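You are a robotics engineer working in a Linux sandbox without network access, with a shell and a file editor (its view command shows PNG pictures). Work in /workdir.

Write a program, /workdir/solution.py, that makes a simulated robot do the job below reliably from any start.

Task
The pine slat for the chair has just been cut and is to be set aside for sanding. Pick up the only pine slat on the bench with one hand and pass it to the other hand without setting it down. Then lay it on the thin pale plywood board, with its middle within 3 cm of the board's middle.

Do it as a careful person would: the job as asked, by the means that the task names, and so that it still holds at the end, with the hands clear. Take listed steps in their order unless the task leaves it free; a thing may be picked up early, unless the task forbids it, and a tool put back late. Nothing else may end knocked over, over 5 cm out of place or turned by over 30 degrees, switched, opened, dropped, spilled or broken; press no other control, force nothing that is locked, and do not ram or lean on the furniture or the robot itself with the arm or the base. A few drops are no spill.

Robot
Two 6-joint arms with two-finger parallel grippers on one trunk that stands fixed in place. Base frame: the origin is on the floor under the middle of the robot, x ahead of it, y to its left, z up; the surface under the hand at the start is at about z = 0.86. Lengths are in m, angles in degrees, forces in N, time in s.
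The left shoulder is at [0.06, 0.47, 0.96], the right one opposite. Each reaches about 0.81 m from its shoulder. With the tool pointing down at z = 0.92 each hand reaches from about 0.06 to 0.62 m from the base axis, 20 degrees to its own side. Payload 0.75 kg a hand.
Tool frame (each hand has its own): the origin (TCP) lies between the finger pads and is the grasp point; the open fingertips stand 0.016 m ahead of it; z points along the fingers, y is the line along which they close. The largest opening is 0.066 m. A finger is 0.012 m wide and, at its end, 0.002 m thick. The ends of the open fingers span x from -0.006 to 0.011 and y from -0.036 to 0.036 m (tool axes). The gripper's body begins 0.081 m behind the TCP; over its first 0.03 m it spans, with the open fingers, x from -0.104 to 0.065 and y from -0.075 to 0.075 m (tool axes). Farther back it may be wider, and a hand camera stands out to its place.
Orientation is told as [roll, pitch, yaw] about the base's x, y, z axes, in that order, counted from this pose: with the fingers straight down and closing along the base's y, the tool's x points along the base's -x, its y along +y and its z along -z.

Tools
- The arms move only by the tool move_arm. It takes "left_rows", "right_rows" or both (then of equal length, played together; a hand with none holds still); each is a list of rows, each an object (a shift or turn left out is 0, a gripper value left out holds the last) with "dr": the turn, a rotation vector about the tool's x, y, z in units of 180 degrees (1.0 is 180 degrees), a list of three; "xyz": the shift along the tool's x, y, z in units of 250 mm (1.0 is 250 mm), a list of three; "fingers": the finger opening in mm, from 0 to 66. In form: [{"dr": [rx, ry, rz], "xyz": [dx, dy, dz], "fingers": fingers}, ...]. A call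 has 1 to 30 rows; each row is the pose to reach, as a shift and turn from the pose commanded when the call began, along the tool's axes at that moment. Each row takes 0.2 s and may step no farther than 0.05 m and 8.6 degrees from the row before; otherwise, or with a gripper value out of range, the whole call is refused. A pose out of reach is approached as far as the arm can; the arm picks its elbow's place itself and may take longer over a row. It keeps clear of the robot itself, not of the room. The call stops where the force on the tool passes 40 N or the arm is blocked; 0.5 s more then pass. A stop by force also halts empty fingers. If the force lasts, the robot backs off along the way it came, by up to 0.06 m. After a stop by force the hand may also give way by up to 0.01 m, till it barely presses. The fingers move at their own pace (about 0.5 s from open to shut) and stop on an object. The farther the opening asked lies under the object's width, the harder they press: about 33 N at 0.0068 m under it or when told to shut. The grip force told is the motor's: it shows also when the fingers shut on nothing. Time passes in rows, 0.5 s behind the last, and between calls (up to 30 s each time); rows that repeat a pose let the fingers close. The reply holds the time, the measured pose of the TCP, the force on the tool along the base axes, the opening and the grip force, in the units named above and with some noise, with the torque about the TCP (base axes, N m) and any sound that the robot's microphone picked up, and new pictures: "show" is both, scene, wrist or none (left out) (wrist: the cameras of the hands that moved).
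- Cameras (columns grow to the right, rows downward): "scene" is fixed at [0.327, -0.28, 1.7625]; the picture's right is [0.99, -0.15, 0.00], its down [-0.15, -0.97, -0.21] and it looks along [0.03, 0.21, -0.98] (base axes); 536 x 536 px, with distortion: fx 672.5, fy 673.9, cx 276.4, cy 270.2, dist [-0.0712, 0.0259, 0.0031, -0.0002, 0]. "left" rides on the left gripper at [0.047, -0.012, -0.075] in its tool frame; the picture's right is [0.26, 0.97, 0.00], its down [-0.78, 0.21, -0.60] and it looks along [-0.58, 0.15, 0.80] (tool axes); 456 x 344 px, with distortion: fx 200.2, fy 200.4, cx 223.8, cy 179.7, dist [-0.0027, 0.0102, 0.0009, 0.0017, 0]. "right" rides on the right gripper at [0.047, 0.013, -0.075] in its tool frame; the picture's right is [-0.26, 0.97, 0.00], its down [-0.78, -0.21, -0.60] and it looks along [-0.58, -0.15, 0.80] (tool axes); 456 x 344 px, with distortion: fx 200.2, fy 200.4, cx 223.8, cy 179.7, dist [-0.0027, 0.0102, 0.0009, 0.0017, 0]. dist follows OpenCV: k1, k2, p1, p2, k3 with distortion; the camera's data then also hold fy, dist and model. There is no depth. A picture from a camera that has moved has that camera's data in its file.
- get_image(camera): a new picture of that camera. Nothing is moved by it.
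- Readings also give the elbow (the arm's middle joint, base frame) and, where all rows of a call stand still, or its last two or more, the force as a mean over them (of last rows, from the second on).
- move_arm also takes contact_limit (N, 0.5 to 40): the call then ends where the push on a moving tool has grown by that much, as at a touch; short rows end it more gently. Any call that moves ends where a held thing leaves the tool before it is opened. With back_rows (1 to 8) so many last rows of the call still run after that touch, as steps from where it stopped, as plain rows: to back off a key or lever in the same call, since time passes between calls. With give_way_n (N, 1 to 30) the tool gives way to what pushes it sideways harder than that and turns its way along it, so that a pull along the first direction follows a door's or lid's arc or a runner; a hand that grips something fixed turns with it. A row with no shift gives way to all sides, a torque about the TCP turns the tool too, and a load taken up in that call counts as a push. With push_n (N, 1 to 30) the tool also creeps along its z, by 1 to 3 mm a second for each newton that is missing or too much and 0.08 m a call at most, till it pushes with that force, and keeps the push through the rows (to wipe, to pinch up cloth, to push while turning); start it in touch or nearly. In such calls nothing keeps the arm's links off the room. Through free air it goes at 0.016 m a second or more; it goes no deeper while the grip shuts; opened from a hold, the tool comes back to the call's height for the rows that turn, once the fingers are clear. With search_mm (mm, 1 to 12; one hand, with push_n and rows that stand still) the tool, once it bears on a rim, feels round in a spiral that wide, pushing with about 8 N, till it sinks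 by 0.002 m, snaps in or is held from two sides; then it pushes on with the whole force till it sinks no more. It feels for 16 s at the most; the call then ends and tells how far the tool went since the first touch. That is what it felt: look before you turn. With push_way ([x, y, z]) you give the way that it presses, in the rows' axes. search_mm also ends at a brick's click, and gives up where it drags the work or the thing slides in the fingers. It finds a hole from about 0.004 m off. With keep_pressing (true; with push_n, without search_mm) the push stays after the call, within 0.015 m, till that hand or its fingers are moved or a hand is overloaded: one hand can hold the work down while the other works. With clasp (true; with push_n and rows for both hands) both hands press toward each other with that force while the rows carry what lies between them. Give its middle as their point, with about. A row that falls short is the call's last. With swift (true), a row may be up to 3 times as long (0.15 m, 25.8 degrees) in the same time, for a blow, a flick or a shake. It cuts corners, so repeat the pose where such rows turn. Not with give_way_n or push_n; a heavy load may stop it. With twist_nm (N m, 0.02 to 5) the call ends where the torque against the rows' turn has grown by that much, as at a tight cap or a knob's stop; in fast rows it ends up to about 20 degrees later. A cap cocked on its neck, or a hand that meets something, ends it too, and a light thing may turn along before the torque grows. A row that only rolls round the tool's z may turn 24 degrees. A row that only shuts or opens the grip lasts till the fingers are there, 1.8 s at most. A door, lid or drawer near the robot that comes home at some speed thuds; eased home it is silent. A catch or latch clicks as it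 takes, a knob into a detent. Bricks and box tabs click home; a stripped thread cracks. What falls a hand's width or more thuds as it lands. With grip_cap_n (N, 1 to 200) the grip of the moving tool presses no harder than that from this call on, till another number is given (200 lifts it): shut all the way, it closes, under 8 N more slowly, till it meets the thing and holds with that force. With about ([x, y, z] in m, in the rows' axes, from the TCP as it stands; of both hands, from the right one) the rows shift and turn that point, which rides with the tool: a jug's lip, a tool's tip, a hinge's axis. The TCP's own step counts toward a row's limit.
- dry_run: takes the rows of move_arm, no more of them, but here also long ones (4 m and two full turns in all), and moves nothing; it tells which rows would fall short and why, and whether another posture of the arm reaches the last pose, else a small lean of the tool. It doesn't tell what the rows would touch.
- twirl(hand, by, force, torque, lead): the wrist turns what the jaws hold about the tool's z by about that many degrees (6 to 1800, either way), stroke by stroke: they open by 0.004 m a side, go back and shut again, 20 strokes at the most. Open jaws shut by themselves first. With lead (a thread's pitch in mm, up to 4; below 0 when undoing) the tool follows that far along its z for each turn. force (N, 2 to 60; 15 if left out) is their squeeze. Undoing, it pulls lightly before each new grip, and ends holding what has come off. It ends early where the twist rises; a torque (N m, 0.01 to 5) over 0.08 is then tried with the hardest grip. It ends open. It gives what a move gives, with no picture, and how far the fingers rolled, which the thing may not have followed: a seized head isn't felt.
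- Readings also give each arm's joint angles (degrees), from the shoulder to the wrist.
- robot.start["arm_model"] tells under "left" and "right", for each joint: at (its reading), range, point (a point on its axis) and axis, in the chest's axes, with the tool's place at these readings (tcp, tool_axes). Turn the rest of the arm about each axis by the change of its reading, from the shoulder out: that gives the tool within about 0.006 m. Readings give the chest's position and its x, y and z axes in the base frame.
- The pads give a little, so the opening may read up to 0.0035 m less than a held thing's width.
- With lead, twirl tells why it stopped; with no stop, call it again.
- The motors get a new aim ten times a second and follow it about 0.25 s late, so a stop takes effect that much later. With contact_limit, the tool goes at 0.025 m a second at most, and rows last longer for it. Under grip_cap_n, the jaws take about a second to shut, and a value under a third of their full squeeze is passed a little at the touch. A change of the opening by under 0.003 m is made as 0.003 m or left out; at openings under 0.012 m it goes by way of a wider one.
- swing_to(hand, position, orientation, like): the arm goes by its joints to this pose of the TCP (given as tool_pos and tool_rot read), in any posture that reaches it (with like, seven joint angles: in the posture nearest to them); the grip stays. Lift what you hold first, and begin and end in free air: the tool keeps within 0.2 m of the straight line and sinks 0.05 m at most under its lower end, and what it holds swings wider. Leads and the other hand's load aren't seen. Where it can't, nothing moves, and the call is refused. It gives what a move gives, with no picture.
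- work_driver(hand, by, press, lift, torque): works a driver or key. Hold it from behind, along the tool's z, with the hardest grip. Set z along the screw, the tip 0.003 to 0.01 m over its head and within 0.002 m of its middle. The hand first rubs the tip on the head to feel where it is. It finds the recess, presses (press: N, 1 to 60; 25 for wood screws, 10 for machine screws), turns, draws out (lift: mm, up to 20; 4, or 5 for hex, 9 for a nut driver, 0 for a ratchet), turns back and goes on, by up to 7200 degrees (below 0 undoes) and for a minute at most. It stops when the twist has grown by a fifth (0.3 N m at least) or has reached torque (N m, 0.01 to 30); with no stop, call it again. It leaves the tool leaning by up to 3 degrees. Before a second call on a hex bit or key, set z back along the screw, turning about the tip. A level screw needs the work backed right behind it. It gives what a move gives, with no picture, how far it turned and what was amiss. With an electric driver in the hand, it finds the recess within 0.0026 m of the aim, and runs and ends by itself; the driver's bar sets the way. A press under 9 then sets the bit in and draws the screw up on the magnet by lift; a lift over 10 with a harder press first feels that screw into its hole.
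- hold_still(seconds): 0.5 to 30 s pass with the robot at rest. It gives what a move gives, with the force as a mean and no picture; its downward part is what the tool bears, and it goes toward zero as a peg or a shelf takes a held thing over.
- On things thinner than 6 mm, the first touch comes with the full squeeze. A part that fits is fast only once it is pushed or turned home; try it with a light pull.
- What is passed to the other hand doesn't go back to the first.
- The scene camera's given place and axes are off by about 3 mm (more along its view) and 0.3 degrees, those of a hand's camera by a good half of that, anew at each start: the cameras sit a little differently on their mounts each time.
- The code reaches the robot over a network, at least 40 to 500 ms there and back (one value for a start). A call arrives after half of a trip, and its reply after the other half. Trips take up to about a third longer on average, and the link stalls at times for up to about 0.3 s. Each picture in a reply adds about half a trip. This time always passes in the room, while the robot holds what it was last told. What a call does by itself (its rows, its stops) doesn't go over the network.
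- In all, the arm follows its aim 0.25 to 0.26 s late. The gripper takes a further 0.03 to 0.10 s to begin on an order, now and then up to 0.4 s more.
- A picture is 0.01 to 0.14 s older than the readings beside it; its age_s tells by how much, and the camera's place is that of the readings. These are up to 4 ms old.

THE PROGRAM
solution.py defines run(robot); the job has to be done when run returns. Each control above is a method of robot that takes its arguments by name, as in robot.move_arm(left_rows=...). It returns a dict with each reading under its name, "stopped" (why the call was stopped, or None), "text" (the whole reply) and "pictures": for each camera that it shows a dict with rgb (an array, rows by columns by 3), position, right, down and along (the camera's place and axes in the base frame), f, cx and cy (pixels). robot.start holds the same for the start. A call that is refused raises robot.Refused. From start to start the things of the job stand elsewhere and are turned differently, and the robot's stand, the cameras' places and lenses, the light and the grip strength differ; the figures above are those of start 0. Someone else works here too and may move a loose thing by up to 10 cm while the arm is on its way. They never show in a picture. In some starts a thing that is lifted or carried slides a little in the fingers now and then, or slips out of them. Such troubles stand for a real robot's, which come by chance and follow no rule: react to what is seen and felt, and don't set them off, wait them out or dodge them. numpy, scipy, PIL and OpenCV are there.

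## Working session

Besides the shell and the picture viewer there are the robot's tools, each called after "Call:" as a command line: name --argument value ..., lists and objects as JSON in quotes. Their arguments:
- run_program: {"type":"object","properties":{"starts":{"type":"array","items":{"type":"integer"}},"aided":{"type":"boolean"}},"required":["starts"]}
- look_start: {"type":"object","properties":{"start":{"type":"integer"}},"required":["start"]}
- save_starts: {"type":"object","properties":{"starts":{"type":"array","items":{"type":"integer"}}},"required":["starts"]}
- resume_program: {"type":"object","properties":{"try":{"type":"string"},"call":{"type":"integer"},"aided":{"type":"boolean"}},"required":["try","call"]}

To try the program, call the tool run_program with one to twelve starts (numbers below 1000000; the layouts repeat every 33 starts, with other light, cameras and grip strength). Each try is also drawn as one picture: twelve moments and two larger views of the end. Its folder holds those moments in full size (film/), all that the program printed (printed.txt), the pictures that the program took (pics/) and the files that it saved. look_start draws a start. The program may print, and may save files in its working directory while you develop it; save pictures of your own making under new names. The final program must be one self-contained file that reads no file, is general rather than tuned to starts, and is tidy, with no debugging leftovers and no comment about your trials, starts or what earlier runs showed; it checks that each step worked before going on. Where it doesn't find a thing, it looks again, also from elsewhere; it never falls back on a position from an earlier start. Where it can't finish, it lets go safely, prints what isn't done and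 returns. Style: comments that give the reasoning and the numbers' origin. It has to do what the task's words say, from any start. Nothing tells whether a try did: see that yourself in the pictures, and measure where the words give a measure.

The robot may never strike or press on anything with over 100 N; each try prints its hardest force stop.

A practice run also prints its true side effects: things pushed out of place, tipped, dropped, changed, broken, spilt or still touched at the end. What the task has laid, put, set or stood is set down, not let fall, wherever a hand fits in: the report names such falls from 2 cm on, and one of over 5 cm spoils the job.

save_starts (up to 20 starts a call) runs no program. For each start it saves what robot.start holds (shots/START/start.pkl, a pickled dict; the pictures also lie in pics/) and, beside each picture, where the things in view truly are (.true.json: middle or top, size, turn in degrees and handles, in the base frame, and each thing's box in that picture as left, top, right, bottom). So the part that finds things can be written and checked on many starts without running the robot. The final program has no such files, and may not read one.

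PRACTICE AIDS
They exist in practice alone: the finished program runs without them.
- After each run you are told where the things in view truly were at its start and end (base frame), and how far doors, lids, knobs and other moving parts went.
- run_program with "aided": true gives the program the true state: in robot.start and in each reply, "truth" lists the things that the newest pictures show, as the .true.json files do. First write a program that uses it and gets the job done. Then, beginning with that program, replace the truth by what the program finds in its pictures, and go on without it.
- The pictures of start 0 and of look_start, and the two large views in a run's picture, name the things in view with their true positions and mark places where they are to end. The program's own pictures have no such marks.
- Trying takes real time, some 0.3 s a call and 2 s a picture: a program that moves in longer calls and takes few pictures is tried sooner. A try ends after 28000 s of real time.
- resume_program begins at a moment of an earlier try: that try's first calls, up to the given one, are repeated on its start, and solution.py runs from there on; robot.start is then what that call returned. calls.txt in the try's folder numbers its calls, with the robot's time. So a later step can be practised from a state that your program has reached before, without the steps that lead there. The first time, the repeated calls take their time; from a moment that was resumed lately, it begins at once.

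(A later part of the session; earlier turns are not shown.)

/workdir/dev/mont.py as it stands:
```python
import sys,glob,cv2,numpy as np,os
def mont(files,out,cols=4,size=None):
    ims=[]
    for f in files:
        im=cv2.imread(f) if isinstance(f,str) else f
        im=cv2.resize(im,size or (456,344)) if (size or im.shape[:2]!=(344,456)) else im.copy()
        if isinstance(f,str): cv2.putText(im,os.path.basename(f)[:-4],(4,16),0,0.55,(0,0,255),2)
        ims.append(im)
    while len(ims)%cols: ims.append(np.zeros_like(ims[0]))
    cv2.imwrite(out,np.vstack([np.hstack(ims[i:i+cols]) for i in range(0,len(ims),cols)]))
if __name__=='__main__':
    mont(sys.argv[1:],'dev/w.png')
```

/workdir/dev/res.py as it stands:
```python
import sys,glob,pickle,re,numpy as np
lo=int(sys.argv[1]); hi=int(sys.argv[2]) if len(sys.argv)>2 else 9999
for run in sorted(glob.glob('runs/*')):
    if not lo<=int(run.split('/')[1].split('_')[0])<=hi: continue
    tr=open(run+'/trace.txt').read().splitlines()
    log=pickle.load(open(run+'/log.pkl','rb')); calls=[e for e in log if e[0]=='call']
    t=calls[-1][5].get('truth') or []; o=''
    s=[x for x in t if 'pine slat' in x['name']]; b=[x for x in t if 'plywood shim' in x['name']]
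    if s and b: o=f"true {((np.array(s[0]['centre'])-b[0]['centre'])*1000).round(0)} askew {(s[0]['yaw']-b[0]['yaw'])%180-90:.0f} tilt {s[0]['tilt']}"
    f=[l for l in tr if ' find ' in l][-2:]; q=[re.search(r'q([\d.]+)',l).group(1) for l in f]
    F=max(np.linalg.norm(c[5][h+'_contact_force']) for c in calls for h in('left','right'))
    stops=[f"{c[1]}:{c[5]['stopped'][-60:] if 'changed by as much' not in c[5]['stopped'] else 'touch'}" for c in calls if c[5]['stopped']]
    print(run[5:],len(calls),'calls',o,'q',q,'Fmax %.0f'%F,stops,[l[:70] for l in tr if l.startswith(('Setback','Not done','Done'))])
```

```bash
cd /workdir && python3 dev/res.py 11; cut -c1-230 runs/011_start42/trace.txt
```

```text
011_start16 52 calls true [ 6. -9. 15.] askew 11 tilt 0 q ['0.61', '0.52'] Fmax 25 [] ['Done.']
011_start26 51 calls true [ 4. -3. 15.] askew 11 tilt 0 q ['0.68', '0.47'] Fmax 25 [] ['Done.']
011_start30 42 calls true [ 6. -7. 15.] askew 13 tilt 0 q ['0.67', '0.41'] Fmax 28 [] ['Done.']
011_start42 114 calls true [-10.  12.  52.] askew -2 tilt 4 q ['0.61', '0.62'] Fmax 34 ['26: after the stop); the commanded pose is now the measured one', '51: after the stop); the commanded pose is now the measured one'] ['Setback: the right hand did not get hold of the slat', 'Setback: the right hand did not get hold of the slat', 'Setback: the board is not where it was', 'Setback: the board is not where it was', 'Setback: the board is not where it was', 'Not done: too many setbacks']
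011_start91 52 calls true [ 4. -8. 15.] askew 14 tilt 0 q ['0.67', '0.40'] Fmax 26 [] ['Done.']
011_start98 80 calls true [ 15. -12.  15.] askew 13 tilt 0 q ['0.64', '0.31'] Fmax 34 [] ['Not done: the slat was not found']
  1 t1 rise<park Lx4 [ 372.6  188.2 1056.2] [1.1 1.  0. ] F[-11.1   8.7  -9.6] w66.0 g0 S[0.478, -0.208, 0.87] y-22.0 t0 B[0.455, -0.005, 0.864] y107.0
  2 t3 rise<park Rx4 [ 323.6 -719.5 1050.9] [ 2.1  2.3 -0.1] F[-1.3  0.7 -8.1] w66.0 g0 S[0.478, -0.208, 0.87] y-22.0 t0
  3 t5 park<survey Lx10 [ 293.6  398.6 1100.4] [-0.5 -0.2 -0.2] F[10.7 -4.8  7.3] w66.0 g0 Rx10 [ 288.9 -400.4 1099.4] [-1.7 -0.6 -0.1] F[ -3.6  -2.2 -10.1] w66.0 g0 S[0.478, -0.208, 0.87] y-22.0 t0
  4 scene  S[0.478, -0.208, 0.87] y-22.0 t0
  4    find scene [270. 140.   9.] q0.25 sides[28.  24.2] ends[31.4 17.1] at[623.2 191.6 864.5] 36.9
  5 t12 hand_views<survey Rx13 [ 424.9 -195.7 1103.5] [ -0.2 -31.6  79.6] F[-14.   -6.   -8.5] w66.0 g0 S[0.478, -0.208, 0.87] y-22.0 t0
  6 handview  S[0.478, -0.208, 0.87] y-22.0 t0
  6    find hand [270. 140.   9.] q0.69 sides[73.6 68.5] ends[75.4 57.7] at[449.6 -11.2 850.9] 15.4
  6    find hand [300.  38.  20.] q0.19 sides[24.8 15.4] ends[30.   8.6] at[436.4  14.4 879. ] 19.1
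  6    find hand [300.  20.  38.] q0.20 sides[24.5 10.4] ends[30. 30.] at[404.7   2.9 888. ] 9.7
  7 t22 hand_views<survey Rx7 [ 464.8 -369.5 1099.7] [  0.2 -32.2  80.3] F[-15.6   1.9  -9.8] w66.0 g0 S[0.478, -0.208, 0.87] y-22.0 t0
  8 handview  S[0.478, -0.208, 0.87] y-22.0 t0
  8    find hand [270. 140.   9.] q0.68 sides[55.7 76.6] ends[72.5 72.2] at[449.6  -2.6 851.3] 14.3
  8    find hand [300.  38.  20.] q0.77 sides[75.1 80.1] ends[78.2 75.8] at[ 469.7 -198.5  870. ] -25.5
  9 t32 take<pick Rx16 [ 331.3 -134.1 1058.5] [ -0.1 -30.6 -25.3] F[ -5.8 -15.8  -7.8] w66.0 g0 S[0.478, -0.208, 0.87] y-22.0 t0
 10 t33 take<pick Rx5 [ 331.6 -128.6  956.1] [  0.9 -29.9 -25.9] F[1.6 4.  7. ] w66.0 g0 S[0.478, -0.208, 0.87] y-22.0 t0
 11    fit right S take<pick sides[80.4 79.7] ends[70.9 77.6] d[ 25.6 -16.5  -0.2] ypr[ 0.4 -1.5 -0. ] tcp[-177.8   21.1   88.9] [ -0.8 -28.4   0.9]
 12 t36 take<pick Rx7 [ 417.5 -191.   915.1] [  0.1 -31.1 -25.4] F[1.6 3.1 5.8] w66.0 g0 S[0.478, -0.208, 0.87] y-22.0 t0
 13    fit right S take<pick sides[79.3 80.3] ends[64.9  0. ] d[ 5.3  5.9 -1.9] ypr[-0.   0.7  0.3] tcp[-80.4  -5.1  46.9] [ -0.2 -30.3  -0.3]
 14 t38 take<pick Rx1 [ 418.5 -190.8  910.3] [ -0.7 -31.1 -24.8] F[-10.5 -13.   -0.9] w66.0 g0 S[0.478, -0.208, 0.87] y-22.0 t0
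 15    fit right S take<pick sides[80.1 80.5] ends[68.7  0. ] d[ 4.7  0.2 -0.3] ypr[-0.   0.2  0.3] tcp[-78.9  -4.2  42.9] [  0.5 -30.7  -1.3]
 16 t40 take<pick Rx4 [ 432.6 -189.5  881.8] [  0.5 -30.7 -25.4] F[-3.  -1.3  4.1] w66.0 g0 S[0.478, -0.208, 0.87] y-22.0 t0
 17    fit right S take<pick sides[76.1 76.8] ends[78.7  0. ] d[ 8.9  1.  -0.8] ypr[ 0.2  0.  -0.3] tcp[-71.1   1.3  13.9] [ -0.3 -30.1   0.2]
 18 t42 take<pick Rx1 [ 433.4 -189.7  880.6] [  0.7 -30.8 -25.6] F[-2.6  1.4  9.1] w66.0 g0 S[0.478, -0.208, 0.87] y-22.0 t0
 19    fit right S take<pick sides[77.  76.9] ends[77.4  0. ] d[ 4.1  0.  -0.2] ypr[ 0.  -0.2 -0.4] tcp[-65.8   1.9  13.7] [ -0.8 -30.1   0.8]
 20 t44 take<pick Rx1 [ 433.7 -189.4  880.4] [  0.8 -30.9 -25.7] F[-5.7  0.4 14.9] w66.0 g0 S[0.478, -0.208, 0.87] y-22.0 t0
 21    fit right S take<pick sides[76.1 78.2] ends[78.1  0. ] d[5.6 0.1 0. ] ypr[ 0.  -0.  -0.4] tcp[-67.3   1.9  13.7] [ -1.2 -30.1   1.4]
 22 t45 take<pick Rx1 [ 433.8 -189.4  880.4] [  0.8 -31.2 -25.7] F[-3.8  2.7 20.3] w66.0 g0 S[0.478, -0.208, 0.87] y-22.0 t0
 23    fit right S take<pick sides[77.2 77.6] ends[79.  0.] d[ 6.5  0.2 -0.1] ypr[-0.   0.  -0.1] tcp[-68.2   1.7  13.7] [ -1.1 -30.5   1.4]
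 24 t47 take<pick Rx1 [ 433.8 -189.4  880.3] [  0.9 -31.4 -25.6] F[-7.5  1.1 25.3] w66.0 g0 S[0.478, -0.208, 0.87] y-22.0 t0
 25    fit right S take<pick sides[76.1 78.2] ends[79.5  0. ] d[ 5.9 -0.3  0.4] ypr[ 0.  -0.  -0.3] tcp[-67.5   2.1  13.4] [ -1.2 -30.7   1.9]
 26 t48 fingers<take Rx4 [ 433.5 -191.9  880.5] [  0.5 -31.6 -25. ] F[0.  0.9 0.2] w56.8 g0 S[0.479, -0.208, 0.87] y-21.0 t0 STOP stopped in row 1 (right hand): the force on the tool passed its limit at 44 N (the readings are from
Setback: the right hand did not get hold of the slat
 27 t50 fingers<let_go Rx4 [ 433.3 -192.4  880.3] [  0.4 -31.6 -25. ] F[4.8 6.  0.3] w65.8 g0 S[0.479, -0.208, 0.87] y-21.0 t0
 28 t52 let_go<recover Rx6 [ 413.1 -187.8  941.6] [ -1.5 -31.3 -24.2] F[ 0.2 -1.3 -8.1] w65.8 g0 S[0.479, -0.208, 0.87] y-21.0 t0
 29 t54 rise<park Rx6 [ 413.  -186.3 1059.4] [ -1.5 -31.1 -24. ] F[-0.3 -0.5 -8.1] w65.8 g0 S[0.479, -0.208, 0.87] y-21.0 t0
 30 t56 park<recover Rx8 [ 291.1 -401.5 1107.1] [ 1.6 -1.2  0. ] F[10.8  4.2  6.4] w65.8 g0 S[0.479, -0.208, 0.87] y-21.0 t0
 31 scene  S[0.479, -0.208, 0.87] y-21.0 t0
 31    find scene [270. 140.   9.] q0.25 sides[27.1 22.5] ends[36.4 16.8] at[622.2 191.2 864.5] 36.2
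 32 t62 hand_views<survey Rx13 [ 394.9 -191.8 1098.1] [  0.2 -31.3  79.3] F[-11.4  -7.8  -6.5] w65.8 g0 S[0.479, -0.208, 0.87] y-21.0 t0
 33 handview  S[0.479, -0.208, 0.87] y-21.0 t0
 33    find hand [270. 140.   9.] q0.75 sides[75.3 75.8] ends[74.5 72.7] at[450.9 -12.6 851.1] 15.1
 33    find hand [300.  38.  20.] q0.19 sides[11.7 33.6] ends[ 4.9 30. ] at[492.4 -41.2 879. ] 15.7
 33    find hand [300.  20.  38.] q0.21 sides[24.  12.5] ends[30.  29.7] at[395.5  10.4 888. ] 17.0
 34 t71 hand_views<survey Rx4 [ 425.8 -191.4 1101.3] [ -0.2 -32.   80.2] F[-14.5  -6.1  -9.1] w65.8 g0 S[0.479, -0.208, 0.87] y-21.0 t0
 35 handview  S[0.479, -0.208, 0.87] y-21.0 t0
 35    find hand [270. 140.   9.] q0.72 sides[76.6 69.3] ends[75.9 65.9] at[449.2  -5.1 847.7] 15.1
 35    find hand [300.  38.  20.] q0.20 sides[27.9 16.2] ends[30.   5.6] at[427.   40.3 879. ] 14.0
 35    find hand [300.  20.  38.] q0.22 sides[24.8 13.8] ends[30.  29.4] at[401.6  21.2 888. ] 15.2
 36 t80 hand_views<survey Rx7 [ 467.  -371.8 1098.2] [  0.3 -32.4  80.1] F[-15.1   1.7  -9.2] w65.8 g0 S[0.479, -0.208, 0.87] y-21.0 t0
 37 handview  S[0.479, -0.208, 0.87] y-21.0 t0
 37    find hand [270. 140.   9.] q0.67 sides[54.  75.6] ends[75.6 73.3] at[448.1   1.6 850. ] 15.6
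 37    find hand [300.  38.  20.] q0.77 sides[76.2 80.4] ends[75.7 73.1] at[ 473.5 -196.4  870. ] -24.1
 38 t89 take<pick Rx16 [ 332.2 -135.6 1058.9] [ -0.3 -30.5 -23.6] F[ -5.8 -15.1  -7. ] w65.8 g0 S[0.479, -0.208, 0.87] y-21.0 t0
 39 t90 take<pick Rx5 [ 332.7 -129.3  956.7] [  0.6 -30.  -24.6] F[0.9 2.5 5.5] w65.8 g0 S[0.479, -0.208, 0.87] y-21.0 t0
 40    fit right S take<pick sides[80.  79.2] ends[64.9 77.7] d[ 23.7 -19.9  -0.9] ypr[ 0.2 -1.3 -0.1] tcp[-177.6   24.2   89.7] [ -0.7 -28.7   0.7]
 41 t93 take<pick Rx7 [ 419.1 -193.5  913.1] [  0.4 -31.1 -24.3] F[1.2 3.3 5.7] w65.8 g0 S[0.479, -0.208, 0.87] y-21.0 t0
 42    fit right S take<pick sides[78.9 80.2] ends[67.2  0. ] d[ 5.9  6.9 -1.3] ypr[0.1 0.4 0. ] tcp[-79.6  -6.8  44.8] [ -0.4 -30.2   0.4]
 43 t95 take<pick Rx1 [ 421.8 -191.3  909.1] [ -0.3 -31.  -23.9] F[ -9.3 -12.3  -1. ] w65.8 g0 S[0.479, -0.208, 0.87] y-21.0 t0
 44    fit right S take<pick sides[79.3 80.8] ends[68.2  0. ] d[ 4.4 -0.   0. ] ypr[ 0.1 -0.3  0.1] tcp[-76.5  -2.8  41.7] [ -0.2 -30.   -0.3]
 45 t98 take<pick Rx4 [ 432.5 -189.6  881.2] [ -0.2 -31.  -23.7] F[-3.  -2.7  4.6] w65.8 g0 S[0.479, -0.208, 0.87] y-21.0 t0
 46    fit right S take<pick sides[77.1 77.7] ends[77.9  0. ] d[ 4.4  0.8 -1.1] ypr[ 0.   0.4 -0.6] tcp[-68.    1.7  14.3] [ -0.4 -30.3   0.6]
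 47 t99 take<pick Rx1 [ 433.1 -189.4  880.2] [  0.1 -31.1 -24. ] F[-1.3  2.4 10.4] w66.0 g0 S[0.479, -0.208, 0.87] y-21.0 t0
 48    fit right S take<pick sides[75.9 78.2] ends[78.6  0. ] d[ 8.3 -0.1  0.2] ypr[-0.1 -0.   0.1] tcp[-71.6   2.2  13.4] [ -0.6 -30.3   0.7]
 49 t101 take<pick Rx1 [ 433.2 -189.4  880.2] [  0.1 -31.2 -24. ] F[-3.   1.9 15.4] w66.0 g1 S[0.479, -0.208, 0.87] y-21.0 t0
 50    fit right S take<pick sides[77.4 78. ] ends[78.7  0. ] d[7.4 0.1 0. ] ypr[-0.   0.  -0.4] tcp[-70.6   2.   13.3] [ -0.7 -30.6   1.2]
 51 t103 fingers<take Rx4 [ 432.8 -189.9  880.1] [  0.  -31.3 -23.6] F[-5.  -5.9 -1.9] w54.8 g0 S[0.481, -0.206, 0.87] y-20.0 t0 STOP stopped in row 1 (right hand): the force on the tool passed its limit at 40 N (the readings are 
Setback: the right hand did not get hold of the slat
 52 t104 fingers<let_go Rx4 [ 432.5 -190.1  880.2] [  0.  -31.3 -23.7] F[-1.7 -1.9 -0.6] w65.8 g0 S[0.481, -0.206, 0.87] y-20.0 t0
 53 t106 let_go<recover Rx6 [ 413.5 -185.1  941. ] [ -2.  -31.1 -22.9] F[ 0.1 -2.4 -8.8] w65.8 g0 S[0.481, -0.206, 0.87] y-20.0 t0
 54 t108 rise<park Rx6 [ 413.  -184.8 1059.8] [ -2.  -31.1 -22.8] F[ 0.5 -0.6 -8.1] w65.8 g0 S[0.481, -0.206, 0.87] y-20.0 t0
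 55 t110 park<recover Rx8 [ 291.7 -400.5 1105.4] [ 1.7 -0.9 -0.3] F[11.1  3.6  5.3] w65.8 g0 S[0.481, -0.206, 0.87] y-20.0 t0
 56 scene  S[0.481, -0.206, 0.87] y-20.0 t0
 56    find scene [270. 140.   9.] q0.24 sides[26.4 22.7] ends[32.7 15.1] at[620.3 191.3 864.5] 35.3
 57 t116 hand_views<survey Rx13 [ 392.4 -187.8 1101. ] [ -0.1 -31.6  79.9] F[-11.4  -7.9  -7.4] w65.8 g0 S[0.481, -0.206, 0.87] y-20.0 t0
 58 handview  S[0.481, -0.206, 0.87] y-20.0 t0
 58    find hand [270. 140.   9.] q0.74 sides[75.1 75.3] ends[73.9 69.5] at[451.3  -8.7 850.8] 16.4
 58    find hand [300.  38.  20.] q0.22 sides[12.8 46.5] ends[30.  0.] at[457.1 -53.9 879. ] 15.8
 58    find hand [300.  20.  38.] q0.20 sides[22.9 11.7] ends[30. 30.] at[390.  13. 888.] 15.7
 59 t128 hand_views<survey Rx4 [ 425.  -190.8 1100.6] [ -0.5 -32.3  80.9] F[-14.4  -5.4  -8.4] w65.8 g0 S[0.481, -0.206, 0.87] y-20.0 t0
 60 handview  S[0.481, -0.206, 0.87] y-20.0 t0
 60    find hand [270. 140.   9.] q0.72 sides[78.6 69.3] ends[76.  64.1] at[449.4  -4.2 847.3] 15.5
 60    find hand [300.  38.  20.] q0.19 sides[16.4 29.8] ends[ 4.8 21.4] at[487.5 -43.7 879. ] 11.7
 60    find hand [300.  20.  38.] q0.20 sides[23.8 10.5] ends[30. 30.] at[401.1  18.6 888. ] 12.8
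 61 t141 hand_views<survey Rx7 [ 465.1 -372.  1098.9] [  0.5 -32.3  79.6] F[-15.4   1.4  -8.8] w65.8 g0 S[0.481, -0.206, 0.87] y-20.0 t0
 62 handview  S[0.481, -0.206, 0.87] y-20.0 t0
 62    find hand [270. 140.   9.] q0.68 sides[55. 76.] ends[74.9 73.4] at[447.6   2.  848.7] 15.5
 62    find hand [300.  38.  20.] q0.77 sides[76.6 80.2] ends[76. 72.] at[ 477.8 -196.1  870. ] -23.1
 63 t152 take<pick Rx16 [ 337.  -137.4 1058.9] [ -0.6 -30.2 -22.7] F[ -6.3 -16.   -7. ] w65.8 g0 S[0.481, -0.206, 0.87] y-20.0 t0
 64 t154 take<pick Rx5 [ 337.4 -132.5  956.3] [  0.5 -30.1 -23.8] F[1.9 3.  7.4] w65.8 g0 S[0.481, -0.206, 0.87] y-20.0 t0
 65    fit right S take<pick sides[80.9 79.6] ends[61.7 80.6] d[ 20.1 -20.   -0.8] ypr[ 0.3 -1.7  0.1] tcp[-171.4   23.9   89.9] [ -0.9 -28.4   0.3]
 66 t157 take<pick Rx7 [ 419.2 -190.   914.4] [  0.6 -31.6 -23.3] F[0.4 2.8 5.8] w65.8 g0 S[0.481, -0.206, 0.87] y-20.0 t0
 67    fit right S take<pick sides[79.1 80.4] ends[59.4  0. ] d[ 5.3  6.2 -1.7] ypr[-0.   1.1  0.2] tcp[-81.1  -3.4  46.6] [ -0.1 -30.9   0.3]
 68 t159 take<pick Rx4 [ 433.4 -193.3  880.1] [  0.3 -31.1 -22.8] F[-3.5  1.4 11. ] w66.0 g1 S[0.481, -0.206, 0.87] y-20.0 t0
 69    fit right S take<pick sides[76.6 80.7] ends[77.5  0. ] d[ 4.4  1.2 -0.5] ypr[0.1 0.  0.3] tcp[-66.3  -2.2  12.9] [  0.4 -30.4  -0.3]
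 70 t162 fingers<take Rx4 [ 434.8 -195.   879.8] [  0.  -31.2 -22.3] F[-0.6  1.3  9.3] w37.2 g33 S[0.482, -0.208, 0.87] y-18.0 t0
 71 t164 pick<advance Rx7 [ 432.3 -196.2  945.1] [ -2.6 -30.  -21.3] F[-1.  -0.5 -9.3] w37.2 g33 S[0.48, -0.21, 0.935] y-19.0 t2
 72 t165 pick<advance Rx4 [ 435.1 -194.8  969.3] [ -0.4 -30.9 -22.5] F[ -0.2  -0.5 -10.4] w37.2 g33 S[0.483, -0.209, 0.961] y-19.0 t0
 73    fit right S regard_grip<pick sides[70.2 68.8] ends[47.9  0. ] d[ 8.   0.6 -2.6] ypr[ 0.9 -0.2 -0. ] tcp[-67.9  -0.5  12.9] [ -0.9 -29.8   0. ]
 74 t171 carry<hand_over Rx24 [ 409.9 -152.5  989.2] [ -1.8 -31.3  90.2] F[-15.   -7.1  -4.8] w37.2 g33 S[0.41, -0.096, 0.987] y91.0 t5
 75 t173 carry<hand_over Rx4 [ 411.  -151.4  974. ] [ -0.2 -29.9  89.5] F[-12.2  -9.   -3.6] w37.2 g33 S[0.41, -0.095, 0.97] y91.0 t4
 76    fit right S regard_grip<hand_over sides[51.5 64.2] ends[76.  0.] d[ 6.2  0.2 -0.3] ypr[ 0.1 -0.   0.6] tcp[-66.2  -0.6  13.2] [ -0.7 -29.8  -0.7]
 77 t177 take<hand_over Lx14 [ 409.8   65.7 1057.3] [ -0.4 -29.  -89.2] F[-16.9  13.7 -10.3] w66.0 g0 S[0.411, -0.095, 0.971] y91.0 t4
 78 t178 take<hand_over Lx1 [ 410.2   61.3 1045.2] [ -0.4 -30.2 -89.3] F[ 6.4 -4.2  7.5] w66.0 g0 S[0.411, -0.095, 0.971] y91.0 t4
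 79    fit left S take<hand_over sides[73.1 76.8] ends[33.  52.1] d[17.9 -3.4 -1.5] ypr[-2.   2.7  0.4] tcp[-174.6    1.1   78.8] [  2.4 -33.   -0.6]
 80 t181 take<hand_over Lx6 [ 406.2  -27.9 1003.7] [ -0.2 -27.4 -91.5] F[-20.9  23.3  -9.2] w66.0 g0 S[0.411, -0.094, 0.971] y91.0 t4
 81    fit left S take<hand_over sides[76.6 77.7] ends[38.9 12.9] d[24.6  3.3  4.8] ypr[0.6 1.5 0.3] tcp[-108.8   -3.    37.5] [ -0.4 -31.6  -0.6]
 82 t183 take<hand_over Lx4 [408.2 -38.2 976.2] [  0.  -25.2 -91.2] F[-19.3  22.7  -5.3] w66.0 g0 S[0.411, -0.094, 0.971] y92.0 t4
 83    fit left S take<hand_over sides[73.3 76.9] ends[32.6 13. ] d[24.  -0.8  1.2] ypr[-0.  -0.4  0.2] tcp[-95.8  -0.3   9.7] [  0.  -29.2  -0.6]
 84 t186 fingers<take Lx4 [409.9 -39.4 976. ] [  0.5 -25.5 -91.4] F[-5.3  7.7  0.8] w38.2 g33 S[0.412, -0.094, 0.971] y92.0 t4
 85 t187 fingers<let_go Rx4 [ 411.8 -149.8  974.8] [ -0.1 -29.9  89.1] F[-9.7 -7.2 -2.4] w66.0 g0 S[0.41, -0.094, 0.962] y90.0 t10
 86 t189 let_go<hand_over Rx6 [ 411.9 -166.9 1033.5] [  1.6 -29.1  88.6] F[ 0.  -0.3 -9.1] w66.0 g0 S[0.41, -0.094, 0.962] y90.0 t10
 87 t190 rise<park Rx4 [ 411.8 -167.2 1060.5] [  1.7 -29.1  88.6] F[ 0.4  0.3 -8.9] w66.0 g0 S[0.41, -0.094, 0.962] y90.0 t10
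 88 t194 park<hand_over Rx14 [ 289.8 -398.7 1105.8] [ 1.2 -1.6  0.1] F[10.6  4.6  5.8] w66.0 g0 S[0.41, -0.094, 0.961] y90.0 t11
 89    fit left S regard_grip<hand_over sides[64.1 55. ] ends[52.4  0. ] d[ 5.  -0.6 -0.7] ypr[-0.8  8.5 -0.6] tcp[-77.5   0.4  10.2] [  0.4 -38.5   0.7]
 90 t200 lay_down<advance Lx23 [378.6   4.7 980.9] [  0.2 -29.7  15.5] F[-7.7 21.6 -5.5] w37.4 g31 S[0.43, 0.023, 0.955] y-163.0 t12
 91 t201 lay_down<advance Lx4 [385.9 -11.  962.6] [ -0.3 -29.8  15.7] F[-14.2  30.6  -1.8] w37.4 g31 S[0.437, 0.008, 0.937] y-163.0 t12
 92 t204 hand_views<watch Rx13 [ 398.2 -189.7 1101.2] [ -0.1 -31.4  79.6] F[-12.6  -6.8  -7.2] w66.0 g0 S[0.438, 0.007, 0.938] y-163.0 t12
 93 handview  S[0.438, 0.007, 0.938] y-163.0 t12
 93    find hand [270. 140.   9.] q0.64 sides[55.9 73.2] ends[62.7 66.4] at[450.  -11.9 849.6] 16.1
 93    fit right S watch<lay_down sides[59.6 49.9] ends[78.  82.6] d[-2.7 14.7  0.4] ypr[-0.6  1.3 -0. ] tcp[-124.5 -192.   143. ] [ 71.7 -36.2 -10.9]
 94 t212 lay_down<advance Lx4 [401.4 -28.9 965.1] [ -0.4 -30.3  15.3] F[-7.  14.6 -0.3] w37.2 g30 S[0.454, -0.012, 0.937] y-164.0 t15
 95 t214 touch_down<lay_down Lx10 [403.4 -27.7 893.3] [  0.4 -30.8  14.8] F[  8.9 -25.2  14. ] w37.2 g30 S[0.456, -0.007, 0.879] y-163.0 t1
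 96 t215 touch_down<lay_down Lx4 [404.1 -28.4 893.2] [ -0.4 -31.2  15.1] F[  8.2 -23.5  17.3] w37.2 g30 S[0.457, -0.008, 0.879] y-163.0 t2
 97 t217 touch_down<lay_down Lx4 [405.2 -29.1 893.3] [ -1.1 -31.5  15.4] F[  6.4 -20.1  21.1] w37.2 g30 S[0.458, -0.009, 0.879] y-162.0 t2
 98 t218 touch_down<lay_down Lx4 [404.3 -28.1 893.2] [ -0.2 -31.2  14.8] F[-13.4  28.4  -0.4] w37.2 g30 S[0.457, -0.008, 0.879] y-163.0 t1
 99 handview  S[0.457, -0.008, 0.879] y-163.0 t1
 99    find hand [270. 140.   9.] q0.55 sides[52.6 64.2] ends[55.6 44.9] at[439.1 -18.5 853.9] 11.4
Setback: the board is not where it was
100 t226 park<recover Rx13 [ 293.6 -396.7 1098.6] [ 0.4 -0.1  0.7] F[10.   5.3  6.1] w66.0 g0 S[0.457, -0.007, 0.879] y-163.0 t1
101 t228 rise<recover Lx7 [385.   13.  984.6] [  2.1 -30.2  14.2] F[ 13.  -29.3   1.4] w37.2 g30 S[0.437, 0.032, 0.97] y-163.0 t1
102    fit left S regard_grip<recover sides[66.4 52.8] ends[46.3  0. ] d[6.2 1.5 0.2] ypr[-0.3 -2.7 -0.4] tcp[-76.6  -1.6  10.4] [  0.1 -27.3   0.5]
103 t230 lay_down<advance Lx4 [356.6  -9.  982. ] [ -0.7 -29.9  14.4] F[ 3.7 -8.7  2.2] w37.2 g30 S[0.409, 0.009, 0.967] y-164.0 t2
104 t231 lay_down<advance Lx4 [359.9 -22.5 942.3] [ -1.  -30.   14.3] F[-5.9 15.   0. ] w37.2 g29 S[0.412, -0.004, 0.924] y-164.0 t5
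105 t234 hand_views<watch Rx13 [ 371.5 -204.2 1100.3] [  0.  -31.5  79.3] F[-11.5  -7.3  -7.5] w66.0 g0 S[0.413, -0.004, 0.923] y-164.0 t5
106 handview  S[0.413, -0.005, 0.923] y-164.0 t5
106    find hand [270. 140.   9.] q0.61 sides[45.7 73.1] ends[67.2 71.9] at[450.9 -11.2 845.6] 12.6
Setback: the board is not where it was
107 t242 park<recover Rx13 [ 296.  -395.  1097.3] [ 0.4 -0.2  0.6] F[11.4  4.6  5.6] w66.0 g0 S[0.413, -0.005, 0.923] y-164.0 t5
108 t244 rise<recover Lx5 [352.9  -3.9 986.7] [  1.2 -30.1  13. ] F[  4.8 -10.9  -1.6] w37.2 g30 S[0.405, 0.014, 0.969] y-164.0 t4
109    fit left S regard_grip<recover sides[68.1 55.1] ends[50.4  0. ] d[11.9  0.2 -1.4] ypr[ 0.1  3.7 -0.3] tcp[-83.6  -1.9  11. ] [ -0.2 -31.    0.9]
110 t246 lay_down<advance Lx4 [384.6  -0.1 991.1] [ -1.7 -30.   13.6] F[-7.9 17.4 -4.4] w37.2 g30 S[0.438, 0.017, 0.973] y-165.0 t5
111 t248 lay_down<advance Lx4 [387.   -3.3 974.8] [ -0.9 -29.8  12.9] F[-7.2 13.1 -1.1] w37.2 g30 S[0.44, 0.013, 0.957] y-165.0 t5
112 t249 lay_down<advance Lx4 [391.5 -10.6 935.1] [ -0.3 -30.   12.6] F[-1.   1.4  3.3] w37.2 g30 S[0.445, 0.007, 0.917] y-165.0 t4
113 t252 hand_views<watch Rx13 [ 402.9 -192.8 1101.9] [  0.  -31.5  79.2] F[-12.6  -6.8  -7.1] w66.0 g0 S[0.445, 0.007, 0.916] y-165.0 t4
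114 handview  S[0.445, 0.007, 0.916] y-165.0 t4
114    find hand [270. 140.   9.] q0.62 sides[59.3 73.6] ends[50.9 58.1] at[451.6 -16.5 870.2] 14.8
Setback: the board is not where it was
Not done: too many setbacks
```

View /workdir/runs/011_start42/film.png

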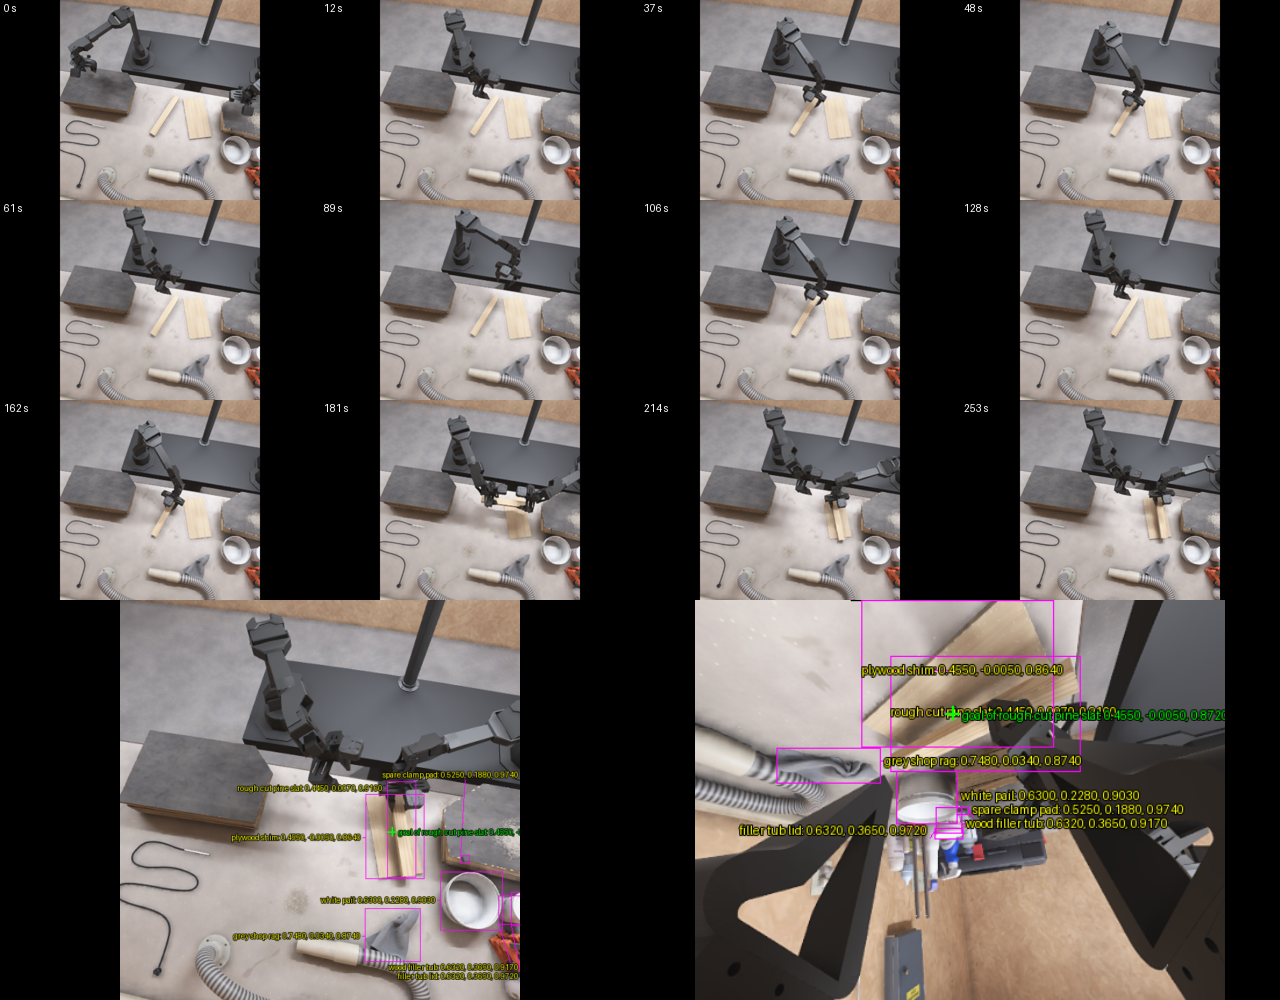

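```bash
cd /workdir && cut -c1-200 runs/011_start98/trace.txt | grep -v "take<" | sed -n 1,200p; cat dev/ov.py
```

```text
  1 t2 park<survey Lx9 [ 293.6  399.  1098.1] [-0.3  0.3  0. ] F[12.8 -5.1  6.5] w65.9 g0 Rx9 [ 289.8 -399.9 1093.5] [-0.9  0.8  0. ] F[ 2.2 -0.7 -7.7] w65.9 g0 S[0.579, -0.199, 0.87] y-22.0 t0 B[0.43
  2 scene  S[0.579, -0.199, 0.87] y-22.0 t0
  2    find scene [270. 140.   9.] q0.24 sides[55.3 16.8] ends[21.   0.5] at[ 638.9 -281.7  864.5] -22.1
  3 t9 hand_views<survey Rx13 [ 423.8 -196.  1107.5] [ -1.  -31.9  80. ] F[-12.9  -6.2  -7.9] w65.9 g0 S[0.579, -0.199, 0.87] y-22.0 t0
  4 handview  S[0.579, -0.199, 0.87] y-22.0 t0
  4    find hand [270. 140.   9.] q0.65 sides[64.1 72.3] ends[73.2 46.8] at[438.   40.8 870.3] 9.5
  4    find hand [300.  38.  20.] q0.27 sides[32.5 28. ] ends[ 0.  47.9] at[ 583.8 -195.3  870. ] -26.0
  4    find hand [300.  20.  38.] q0.44 sides[67.5 49.5] ends[ 0.  61.5] at[ 581.6 -199.5  879. ] -23.7
  5 t19 hand_views<survey Rx7 [ 466.4 -371.8 1100. ] [  0.1 -32.4  80.2] F[-14.1   1.2  -7.4] w65.9 g0 S[0.579, -0.199, 0.87] y-22.0 t0
  6 handview  S[0.579, -0.199, 0.87] y-22.0 t0
  6    find hand [270. 140.   9.] q0.66 sides[70.8 75.7] ends[64.7 42.9] at[ 622.  -175.6  854. ] -35.8
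  6    find hand [300.  38.  20.] q0.13 sides[12.2  9.8] ends[30.  0.] at[ 597.8 -218.7  870. ] 46.2
  6    find hand [300.  20.  38.] q0.16 sides[17.7  9.3] ends[ 0.  70.8] at[ 495.  -194.4  879. ] -87.5
  7 t30 hand_views<survey Rx9 [ 394.6  -75.2 1097.3] [ -0.3 -31.6  80.6] F[-12.2 -13.4  -7.8] w65.9 g0 S[0.579, -0.199, 0.87] y-22.0 t0
  8 handview  S[0.579, -0.199, 0.87] y-22.0 t0
  8    find hand [270. 140.   9.] q0.54 sides[70.7 45.7] ends[70.2 33.5] at[437.8  43.2 870.1] 11.3
  8    find hand [300.  38.  20.] q0.20 sides[28.3 16.3] ends[ 4.5 30. ] at[452.8  94.3 879. ] 11.7
  8    find hand [300.  20.  38.] q0.21 sides[24.7 11.4] ends[31.8 30. ] at[401.4  73.9 888. ] 11.6
  9 t42 hand_views<survey Rx13 [ 442.4 -530.2 1097.9] [  0.4 -32.6  79.2] F[-12.6   8.1  -7.3] w65.9 g0 S[0.579, -0.199, 0.87] y-22.0 t0
 10 handview  S[0.579, -0.199, 0.87] y-22.0 t0
 10    find hand [270. 140.   9.] q0.51 sides[57.4 60.4] ends[71.3 19.7] at[457.1  55.2 864. ] 12.0
 10    find hand [300.  38.  20.] q0.09 sides[11.7  5.3] ends[0.  6.2] at[ 593.4 -561.8  870. ] -88.5
 10    find hand [300.  20.  38.] q0.08 sides[12.6  4.3] ends[0.  6.6] at[ 588.2 -565.9  879. ] -89.6
 11 t55 hand_views<survey Rx8 [ 557.9 -295.8 1099.3] [  0.  -31.8  80.4] F[-8.6 -2.4 -1.9] w65.9 g0 S[0.579, -0.199, 0.87] y-22.0 t0
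 12 handview  S[0.579, -0.199, 0.87] y-22.0 t0
 12    find hand [270. 140.   9.] q0.62 sides[46.4 74.2] ends[73.2 63.2] at[441.9  42.8 869.2] 10.7
 12    find hand [300.  38.  20.] q0.76 sides[74.7 80.9] ends[74.  72.1] at[ 590.2 -193.6  870. ] -22.7
 22 t76 fingers<take Rx4 [ 524.9 -173.5  878.2] [  0.9 -29.9 -22.6] F[3.1 4.  7.1] w37.4 g34 S[0.58, -0.197, 0.876] y-22.0 t3
 23 t78 pick<advance Rx7 [ 522.2 -175.6  937. ] [ -2.4 -28.5 -21. ] F[ 2.2  1.8 -9.3] w37.4 g33 S[0.577, -0.199, 0.933] y-22.0 t0
 24 t80 pick<advance Rx4 [ 525.2 -173.5  968.1] [  0.7 -29.8 -22.4] F[ 0.6  1.3 -9.3] w37.4 g33 S[0.581, -0.197, 0.965] y-22.0 t3
 25    fit right S regard_grip<pick sides[64.9 71.1] ends[32.7  0. ] d[ 7.4 -3.1  2.9] ypr[-0.7 -1.8  0.4] tcp[-67.8   3.1   7.7] [  0.8 -28.2  -0.4]
 26 t86 carry<hand_over Rx24 [ 416.7 -142.7  988.9] [ -2.9 -29.9  92. ] F[-13.1  -8.   -3.8] w37.4 g33 S[0.416, -0.085, 0.983] y91.0 t1
 27 t87 carry<hand_over Rx4 [ 418.5 -141.2  968.8] [ -0.4 -28.3  90.8] F[-13.7  -9.1  -4.1] w37.4 g33 S[0.417, -0.084, 0.961] y91.0 t3
 28    fit right S regard_grip<hand_over sides[53.4 69.1] ends[55.2  0. ] d[ 4.7 -0.1 -0. ] ypr[-0.   0.1 -0.2] tcp[-65.3   3.2   7.7] [  0.7 -28.3  -0.2]
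 38 t102 fingers<take Lx4 [420.6 -29.1 974.8] [ -0.1 -34.8 -88. ] F[ 7.4 -6.2  6.7] w37.6 g32 S[0.419, -0.084, 0.959] y90.0 t4
 39 t104 fingers<let_go Rx4 [ 420.  -141.3  968.6] [ -0.4 -28.2  90.5] F[-1.6 -0.1 -1.1] w65.9 g0 S[0.419, -0.083, 0.958] y90.0 t3
 40 t106 let_go<hand_over Rx6 [ 419.6 -156.5 1026.4] [  1.6 -27.5  90.3] F[ 2.4  2.  -7.6] w65.9 g0 S[0.419, -0.083, 0.957] y91.0 t3
 41 t107 rise<park Rx4 [ 419.1 -156.9 1060.7] [  1.6 -27.5  90.2] F[ 2.   0.6 -8.2] w65.9 g0 S[0.419, -0.083, 0.957] y91.0 t3
 42 t111 park<hand_over Rx15 [ 289.3 -399.3 1105.8] [ 1.4 -1.4  0.3] F[10.3  3.8  5.6] w65.9 g0 S[0.419, -0.083, 0.955] y91.0 t3
 43    fit left S regard_grip<hand_over sides[56.8 53.1] ends[53.4  0. ] d[ 5.   1.8 -0.4] ypr[-0.4 -0.6 -1. ] tcp[-76.5  -2.1  10.8] [ -0.2 -29.4   1.1]
 44 t117 lay_down<advance Lx24 [376.8  13.1 971.5] [ -0.2 -29.8  23.2] F[-12.3  29.   -8. ] w37.6 g32 S[0.428, 0.033, 0.969] y-157.0 t5
 45 t119 lay_down<advance Lx4 [377.6  10.6 935. ] [ -0.6 -29.7  23.4] F[ 2.9 -6.   4.8] w37.6 g33 S[0.429, 0.03, 0.932] y-157.0 t5
 46 t122 hand_views<watch Rx13 [ 387.6 -157.8 1104.5] [ -0.5 -31.7  79.8] F[-11.3  -8.6  -6.2] w65.9 g0 S[0.429, 0.03, 0.931] y-157.0 t5
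 47 handview  S[0.429, 0.03, 0.931] y-157.0 t5
 47    find hand [270. 140.   9.] q0.58 sides[48.9 73. ] ends[73.1 39.9] at[435.   42.5 870.1] 10.6
 47    fit right S watch<lay_down sides[37.  46.7] ends[41.8 82.4] d[-10.3  10.    3. ] ypr[-2.4 -5.   0.1] tcp[ -92.9 -176.8  181.4] [ 56.3 -30.1   5.7]
 48 t129 lay_down<advance Lx1 [376.9  15.2 925.4] [  0.5 -30.2  23.4] F[  4.9 -11.4   2.3] w37.6 g33 S[0.429, 0.035, 0.923] y-156.0 t5
 49 t130 touch_down<lay_down Lx6 [377.2  14.6 896.9] [ -0.1 -30.3  23.8] F[ 2.8 -4.1  6. ] w37.6 g33 S[0.429, 0.033, 0.895] y-157.0 t5
 50 t132 touch_down<lay_down Lx4 [377.2  14.9 888.8] [ -0.1 -30.3  23.6] F[ 3.1 -5.3  6.9] w37.4 g33 S[0.43, 0.034, 0.885] y-156.0 t3
 51 t133 touch_down<lay_down Lx4 [378.2  14.  884.7] [ -0.3 -30.7  23.6] F[ 3.  -8.7 10.6] w37.2 g32 S[0.43, 0.033, 0.879] y-156.0 t1
 52 t135 touch_down<lay_down Lx4 [378.8  13.4 883.6] [ -0.7 -31.2  23.6] F[  4.3 -14.9  17.1] w37.2 g32 S[0.431, 0.032, 0.879] y-156.0 t0
 53 t136 touch_down<lay_down Lx4 [379.8  12.5 883.1] [ -1.4 -31.5  23.7] F[  3.3 -13.4  23. ] w37.2 g32 S[0.432, 0.031, 0.879] y-156.0 t0
 54 t137 touch_down<lay_down Lx4 [378.4  14.  883.6] [ -0.6 -31.1  23.4] F[-8.  18.2  1.9] w37.2 g32 S[0.431, 0.032, 0.879] y-156.0 t0
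 55 handview  S[0.431, 0.033, 0.879] y-156.0 t0
 55    find hand [270. 140.   9.] q0.59 sides[57.2 72.7] ends[56.3 44.3] at[444.3  47.6 864.1] 7.4
 55    fit right S watch<lay_down sides[25.4 49. ] ends[58.7 77.9] d[0.5 6.9 0. ] ypr[-1.  0.  0.] tcp[-116.  -175.   226.7] [ 57.9 -32.   -0.7]
 56 t144 lay_down<advance Lx4 [388.    4.  922.9] [  0.6 -29.3  23. ] F[-14.3  28.3  -4.2] w37.2 g31 S[0.439, 0.025, 0.916] y-155.0 t2
 57 t145 lay_down<advance Lx1 [389.9   2.6 929.1] [  0.6 -29.6  22.9] F[-14.3  29.9  -5.2] w37.2 g31 S[0.441, 0.023, 0.923] y-156.0 t2
 58 t147 touch_down<lay_down Lx6 [391.4   0.8 894.3] [ -0.2 -29.6  23.3] F[ 1.9 -5.5  4.8] w37.2 g32 S[0.443, 0.02, 0.888] y-156.0 t1
 59 t148 touch_down<lay_down Lx4 [392.    0.5 887.5] [ -0.4 -29.8  23.4] F[ 2.6 -5.9  5.4] w37.2 g32 S[0.443, 0.02, 0.881] y-156.0 t1
 60 t150 touch_down<lay_down Lx4 [393.2   0.6 883.6] [ -0.7 -30.3  23.6] F[  6.1 -18.5  12.9] w37.2 g32 S[0.444, 0.02, 0.879] y-156.0 t0
 61 t151 touch_down<lay_down Lx4 [394.4  -0.2 883.7] [ -1.1 -30.7  23.5] F[  3.9 -15.8  17.5] w37.2 g31 S[0.446, 0.019, 0.879] y-156.0 t0
 62 t152 touch_down<lay_down Lx4 [394.1   0.3 883.9] [ -0.7 -30.7  23.1] F[-7.6 16.2  0.7] w37.2 g31 S[0.446, 0.019, 0.879] y-157.0 t0
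 63 handview  S[0.446, 0.019, 0.879] y-157.0 t0
 63    find hand [270. 140.   9.] q0.58 sides[51.5 69.1] ends[47.9 62.6] at[436.9  42.8 868.8] 9.0
 63    fit right S watch<lay_down sides[22.4 44.5] ends[69.3 36. ] d[-5.   1.2  0. ] ypr[-1.3  0.   0. ] tcp[-117.7 -156.3  226.1] [ 58.5 -32.   -0.6]
 64 t160 fingers<let_go Lx4 [393.5   0.8 883.3] [ -0.5 -30.3  23.3] F[-1.8  4.2  3.1] w65.9 g0 S[0.445, 0.02, 0.879] y-156.0 t0
 65 t162 let_go<lay_down Lx6 [371.6   7.3 930.1] [  3.1 -30.3  22. ] F[-0.4  2.2 -9.6] w65.9 g0 S[0.445, 0.021, 0.879] y-157.0 t0 B[0.43, 0.033, 0.864] y100.0
 66 t164 rise<park Lx7 [ 350.5   53.1 1061.4] [  2.7 -30.1  22. ] F[ 0.   1.  -9.2] w65.9 g0 S[0.445, 0.021, 0.879] y-157.0 t0
 67 t167 park<survey Lx13 [ 292.5  403.8 1104.4] [-2.6 -0.6  0.1] F[13.3 -4.   7. ] w65.9 g0 Rx13 [ 293.2 -397.8 1096.7] [0.4 0.6 0.5] F[10.8  4.2  5.4] w65.9 g0 S[0.445, 0.021, 0.879] y-157.0 t0
 68 scene  S[0.445, 0.021, 0.879] y-157.0 t0
 68    find scene [270. 140.   9.] q0.30 sides[29.4 20.1] ends[25.3 74.6] at[421.5  89.9 864.5] -0.6
 69 t174 hand_views<survey Rx13 [ 376.  -160.9 1103. ] [ -1.  -31.4  79.9] F[-10.7  -8.9  -5.1] w65.9 g0 S[0.445, 0.021, 0.879] y-157.0 t0
 70 handview  S[0.445, 0.021, 0.879] y-157.0 t0
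 70    find hand [270. 140.   9.] q0.48 sides[43.6 73.5] ends[46.4 24.5] at[434.7  41.2 871.5] 9.5
 70    find hand [300.  38.  20.] q0.36 sides[34.8 40.7] ends[38.6 30. ] at[444.6  34.8 879. ] 22.9
 71 t185 hand_views<survey Rx4 [ 424.3 -191.3 1099.6] [ -0.1 -32.5  80. ] F[-13.2  -6.2  -7.6] w65.9 g0 S[0.445, 0.021, 0.879] y-157.0 t0
 72 handview  S[0.445, 0.021, 0.879] y-157.0 t0
 72    find hand [270. 140.   9.] q0.65 sides[70.5 74.2] ends[50.5 56.2] at[437.7  41.2 870.7] 7.5
 72    find hand [300.  38.  20.] q0.37 sides[20.  60.2] ends[57.5 32. ] at[438.3  37.8 879. ] 21.7
 73 t195 hand_views<survey Rx7 [ 466.5 -372.6 1099.7] [  0.5 -32.2  79.9] F[-14.4   1.   -7.2] w65.9 g0 S[0.445, 0.021, 0.879] y-157.0 t0
 74 handview  S[0.445, 0.021, 0.879] y-157.0 t0
 74    find hand [270. 140.   9.] q0.51 sides[46.4 68.4] ends[48.4 35.5] at[446.3  40.9 871.2] 9.0
 74    find hand [300.  38.  20.] q0.36 sides[29.8 35.2] ends[70.6 30. ] at[451.1  43.5 879. ] 20.9
 75 t205 hand_views<survey Rx9 [ 396.   -76.5 1097.8] [  0.  -31.6  80.3] F[-12.6 -11.9  -7.4] w65.9 g0 S[0.445, 0.021, 0.879] y-157.0 t0
 76 handview  S[0.445, 0.021, 0.879] y-157.0 t0
 76    find hand [270. 140.   9.] q0.26 sides[26.6 41.7] ends[24.5  8.2] at[482.7  48.6 869.1] 10.8
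 76    find hand [300.  38.  20.] q0.38 sides[50.4 42. ] ends[70.5  0. ] at[446.7  14.9 845.6] 14.0
 77 t217 hand_views<survey Rx13 [ 443.9 -530.1 1099.5] [  0.  -32.8  79.6] F[-13.2   7.1  -8. ] w65.9 g0 S[0.445, 0.021, 0.879] y-157.0 t0
 78 handview  S[0.445, 0.021, 0.879] y-157.0 t0
 78    find hand [270. 140.   9.] q0.47 sides[57.8 57.1] ends[49.3 20. ] at[458.   40.4 860.1] 8.5
 78    find hand [300.  38.  20.] q0.38 sides[30.  39.4] ends[70.7 29.7] at[450.7  48.2 879. ] 21.9
 79 t228 hand_views<survey Rx8 [ 558.8 -298.2 1098.5] [  0.1 -31.7  80. ] F[-21.1  -3.3 -10. ] w65.9 g0 S[0.445, 0.021, 0.879] y-157.0 t0
 80 handview  S[0.445, 0.021, 0.879] y-157.0 t0
 80    find hand [270. 140.   9.] q0.64 sides[57.4 73.9] ends[65.8 60.3] at[444.6  20.  864.6] -4.6
 80    find hand [300.  38.  20.] q0.31 sides[35.2 29.4] ends[75.  10.3] at[425.5  40.4 879. ] 23.8
Not done: the slat was not found
import sys,pickle,glob; sys.path.insert(0,'dev')
import cv2,numpy as np
from src import *
from mont import mont
def draw(v,pose,size,im,col,k=1):
    for z in (1,):
        c=np.array([[1,1,z],[1,-1,z],[-1,-1,z],[-1,1,z],[1,1,z]])*size/2
        P=np.vstack([np.linspace(c[i],c[i+1],60 if i%2 else 10) for i in range(4)])
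        W=pose.point(P); px=v.project(W[v.camera.local(W)[:,2]>0.01])
        for p in px[v.shows(px)]: cv2.circle(im,tuple(((p+.5)*k-.5).round().astype(int)),0 if k==1 else 1,col,-1)
_F={}
def picture(run,e):
    if run not in _F:
        ns=[c[1] for c in pickle.load(open(run+'/log.pkl','rb')) if c[0]=='call' and c[4].get('show','none')!='none']
        _F[run]=dict(zip(ns,[f for f in sorted(glob.glob(run+'/pics/*.png')) if '/000_' not in f]))
    pic=dict(e[4]); f=_F[run][e[1]]; pic['rgb']=cv2.imread(f)[...,::-1].copy(); return pic
def overlay(run,ns=None,raw=False):
    log=pickle.load(open(run+'/log.pkl','rb')); out={}
    for e in log:
        if e[0]!='fit' or (ns and e[1] not in ns): continue
        pic=picture(run,e); v=View(pic,e[2]=='scene'); v.camera=Pose(*pic['cam']) if 'cam' in pic else v.camera; k=2 if e[2]=='scene' else 1
        if e[1] not in out: out[e[1]]=[cv2.resize(pic['rgb'][...,::-1],None,fx=k,fy=k,interpolation=cv2.INTER_CUBIC),e[2],v.project(e[10][0])]
        if not raw: draw(v,Pose(*e[10]),e[6],out[e[1]][0],(0,0,255) if e[6][1]<0.1 else (255,0,0),k)
    ims=[]
    for n,(im,cam,c) in out.items():
        if cam=='scene':
            x=int(np.clip(2*c[0]-300,0,1072-600)); y=int(np.clip(2*c[1]-226,0,1072-452)); im=cv2.resize(im[y:y+452,x:x+600],(456,344),interpolation=cv2.INTER_AREA)
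        im=im.copy(); cv2.putText(im,f"{run.split('_')[-1]} {n} {cam}",(4,338),0,0.55,(0,255,0),2); ims.append(im)
    return ims
if __name__=='__main__':
    raw='raw' in sys.argv; ims=[]
    for a in sys.argv[1:]:
        if a=='raw': continue
        r,_,ns=a.partition(':'); run=sorted(glob.glob(f'runs/{r}*'))[-1]
        ims+=overlay(run,[int(n) for n in ns.split(',')] if ns else None,raw)
    mont(ims,'dev/w.png',cols=min(4,len(ims)))
```

```bash
cd /workdir && python3 dev/ov.py 011_start98:2,4,6,8,47,55,63,68,70,72,74,80 raw
```

```text
(no output)
```

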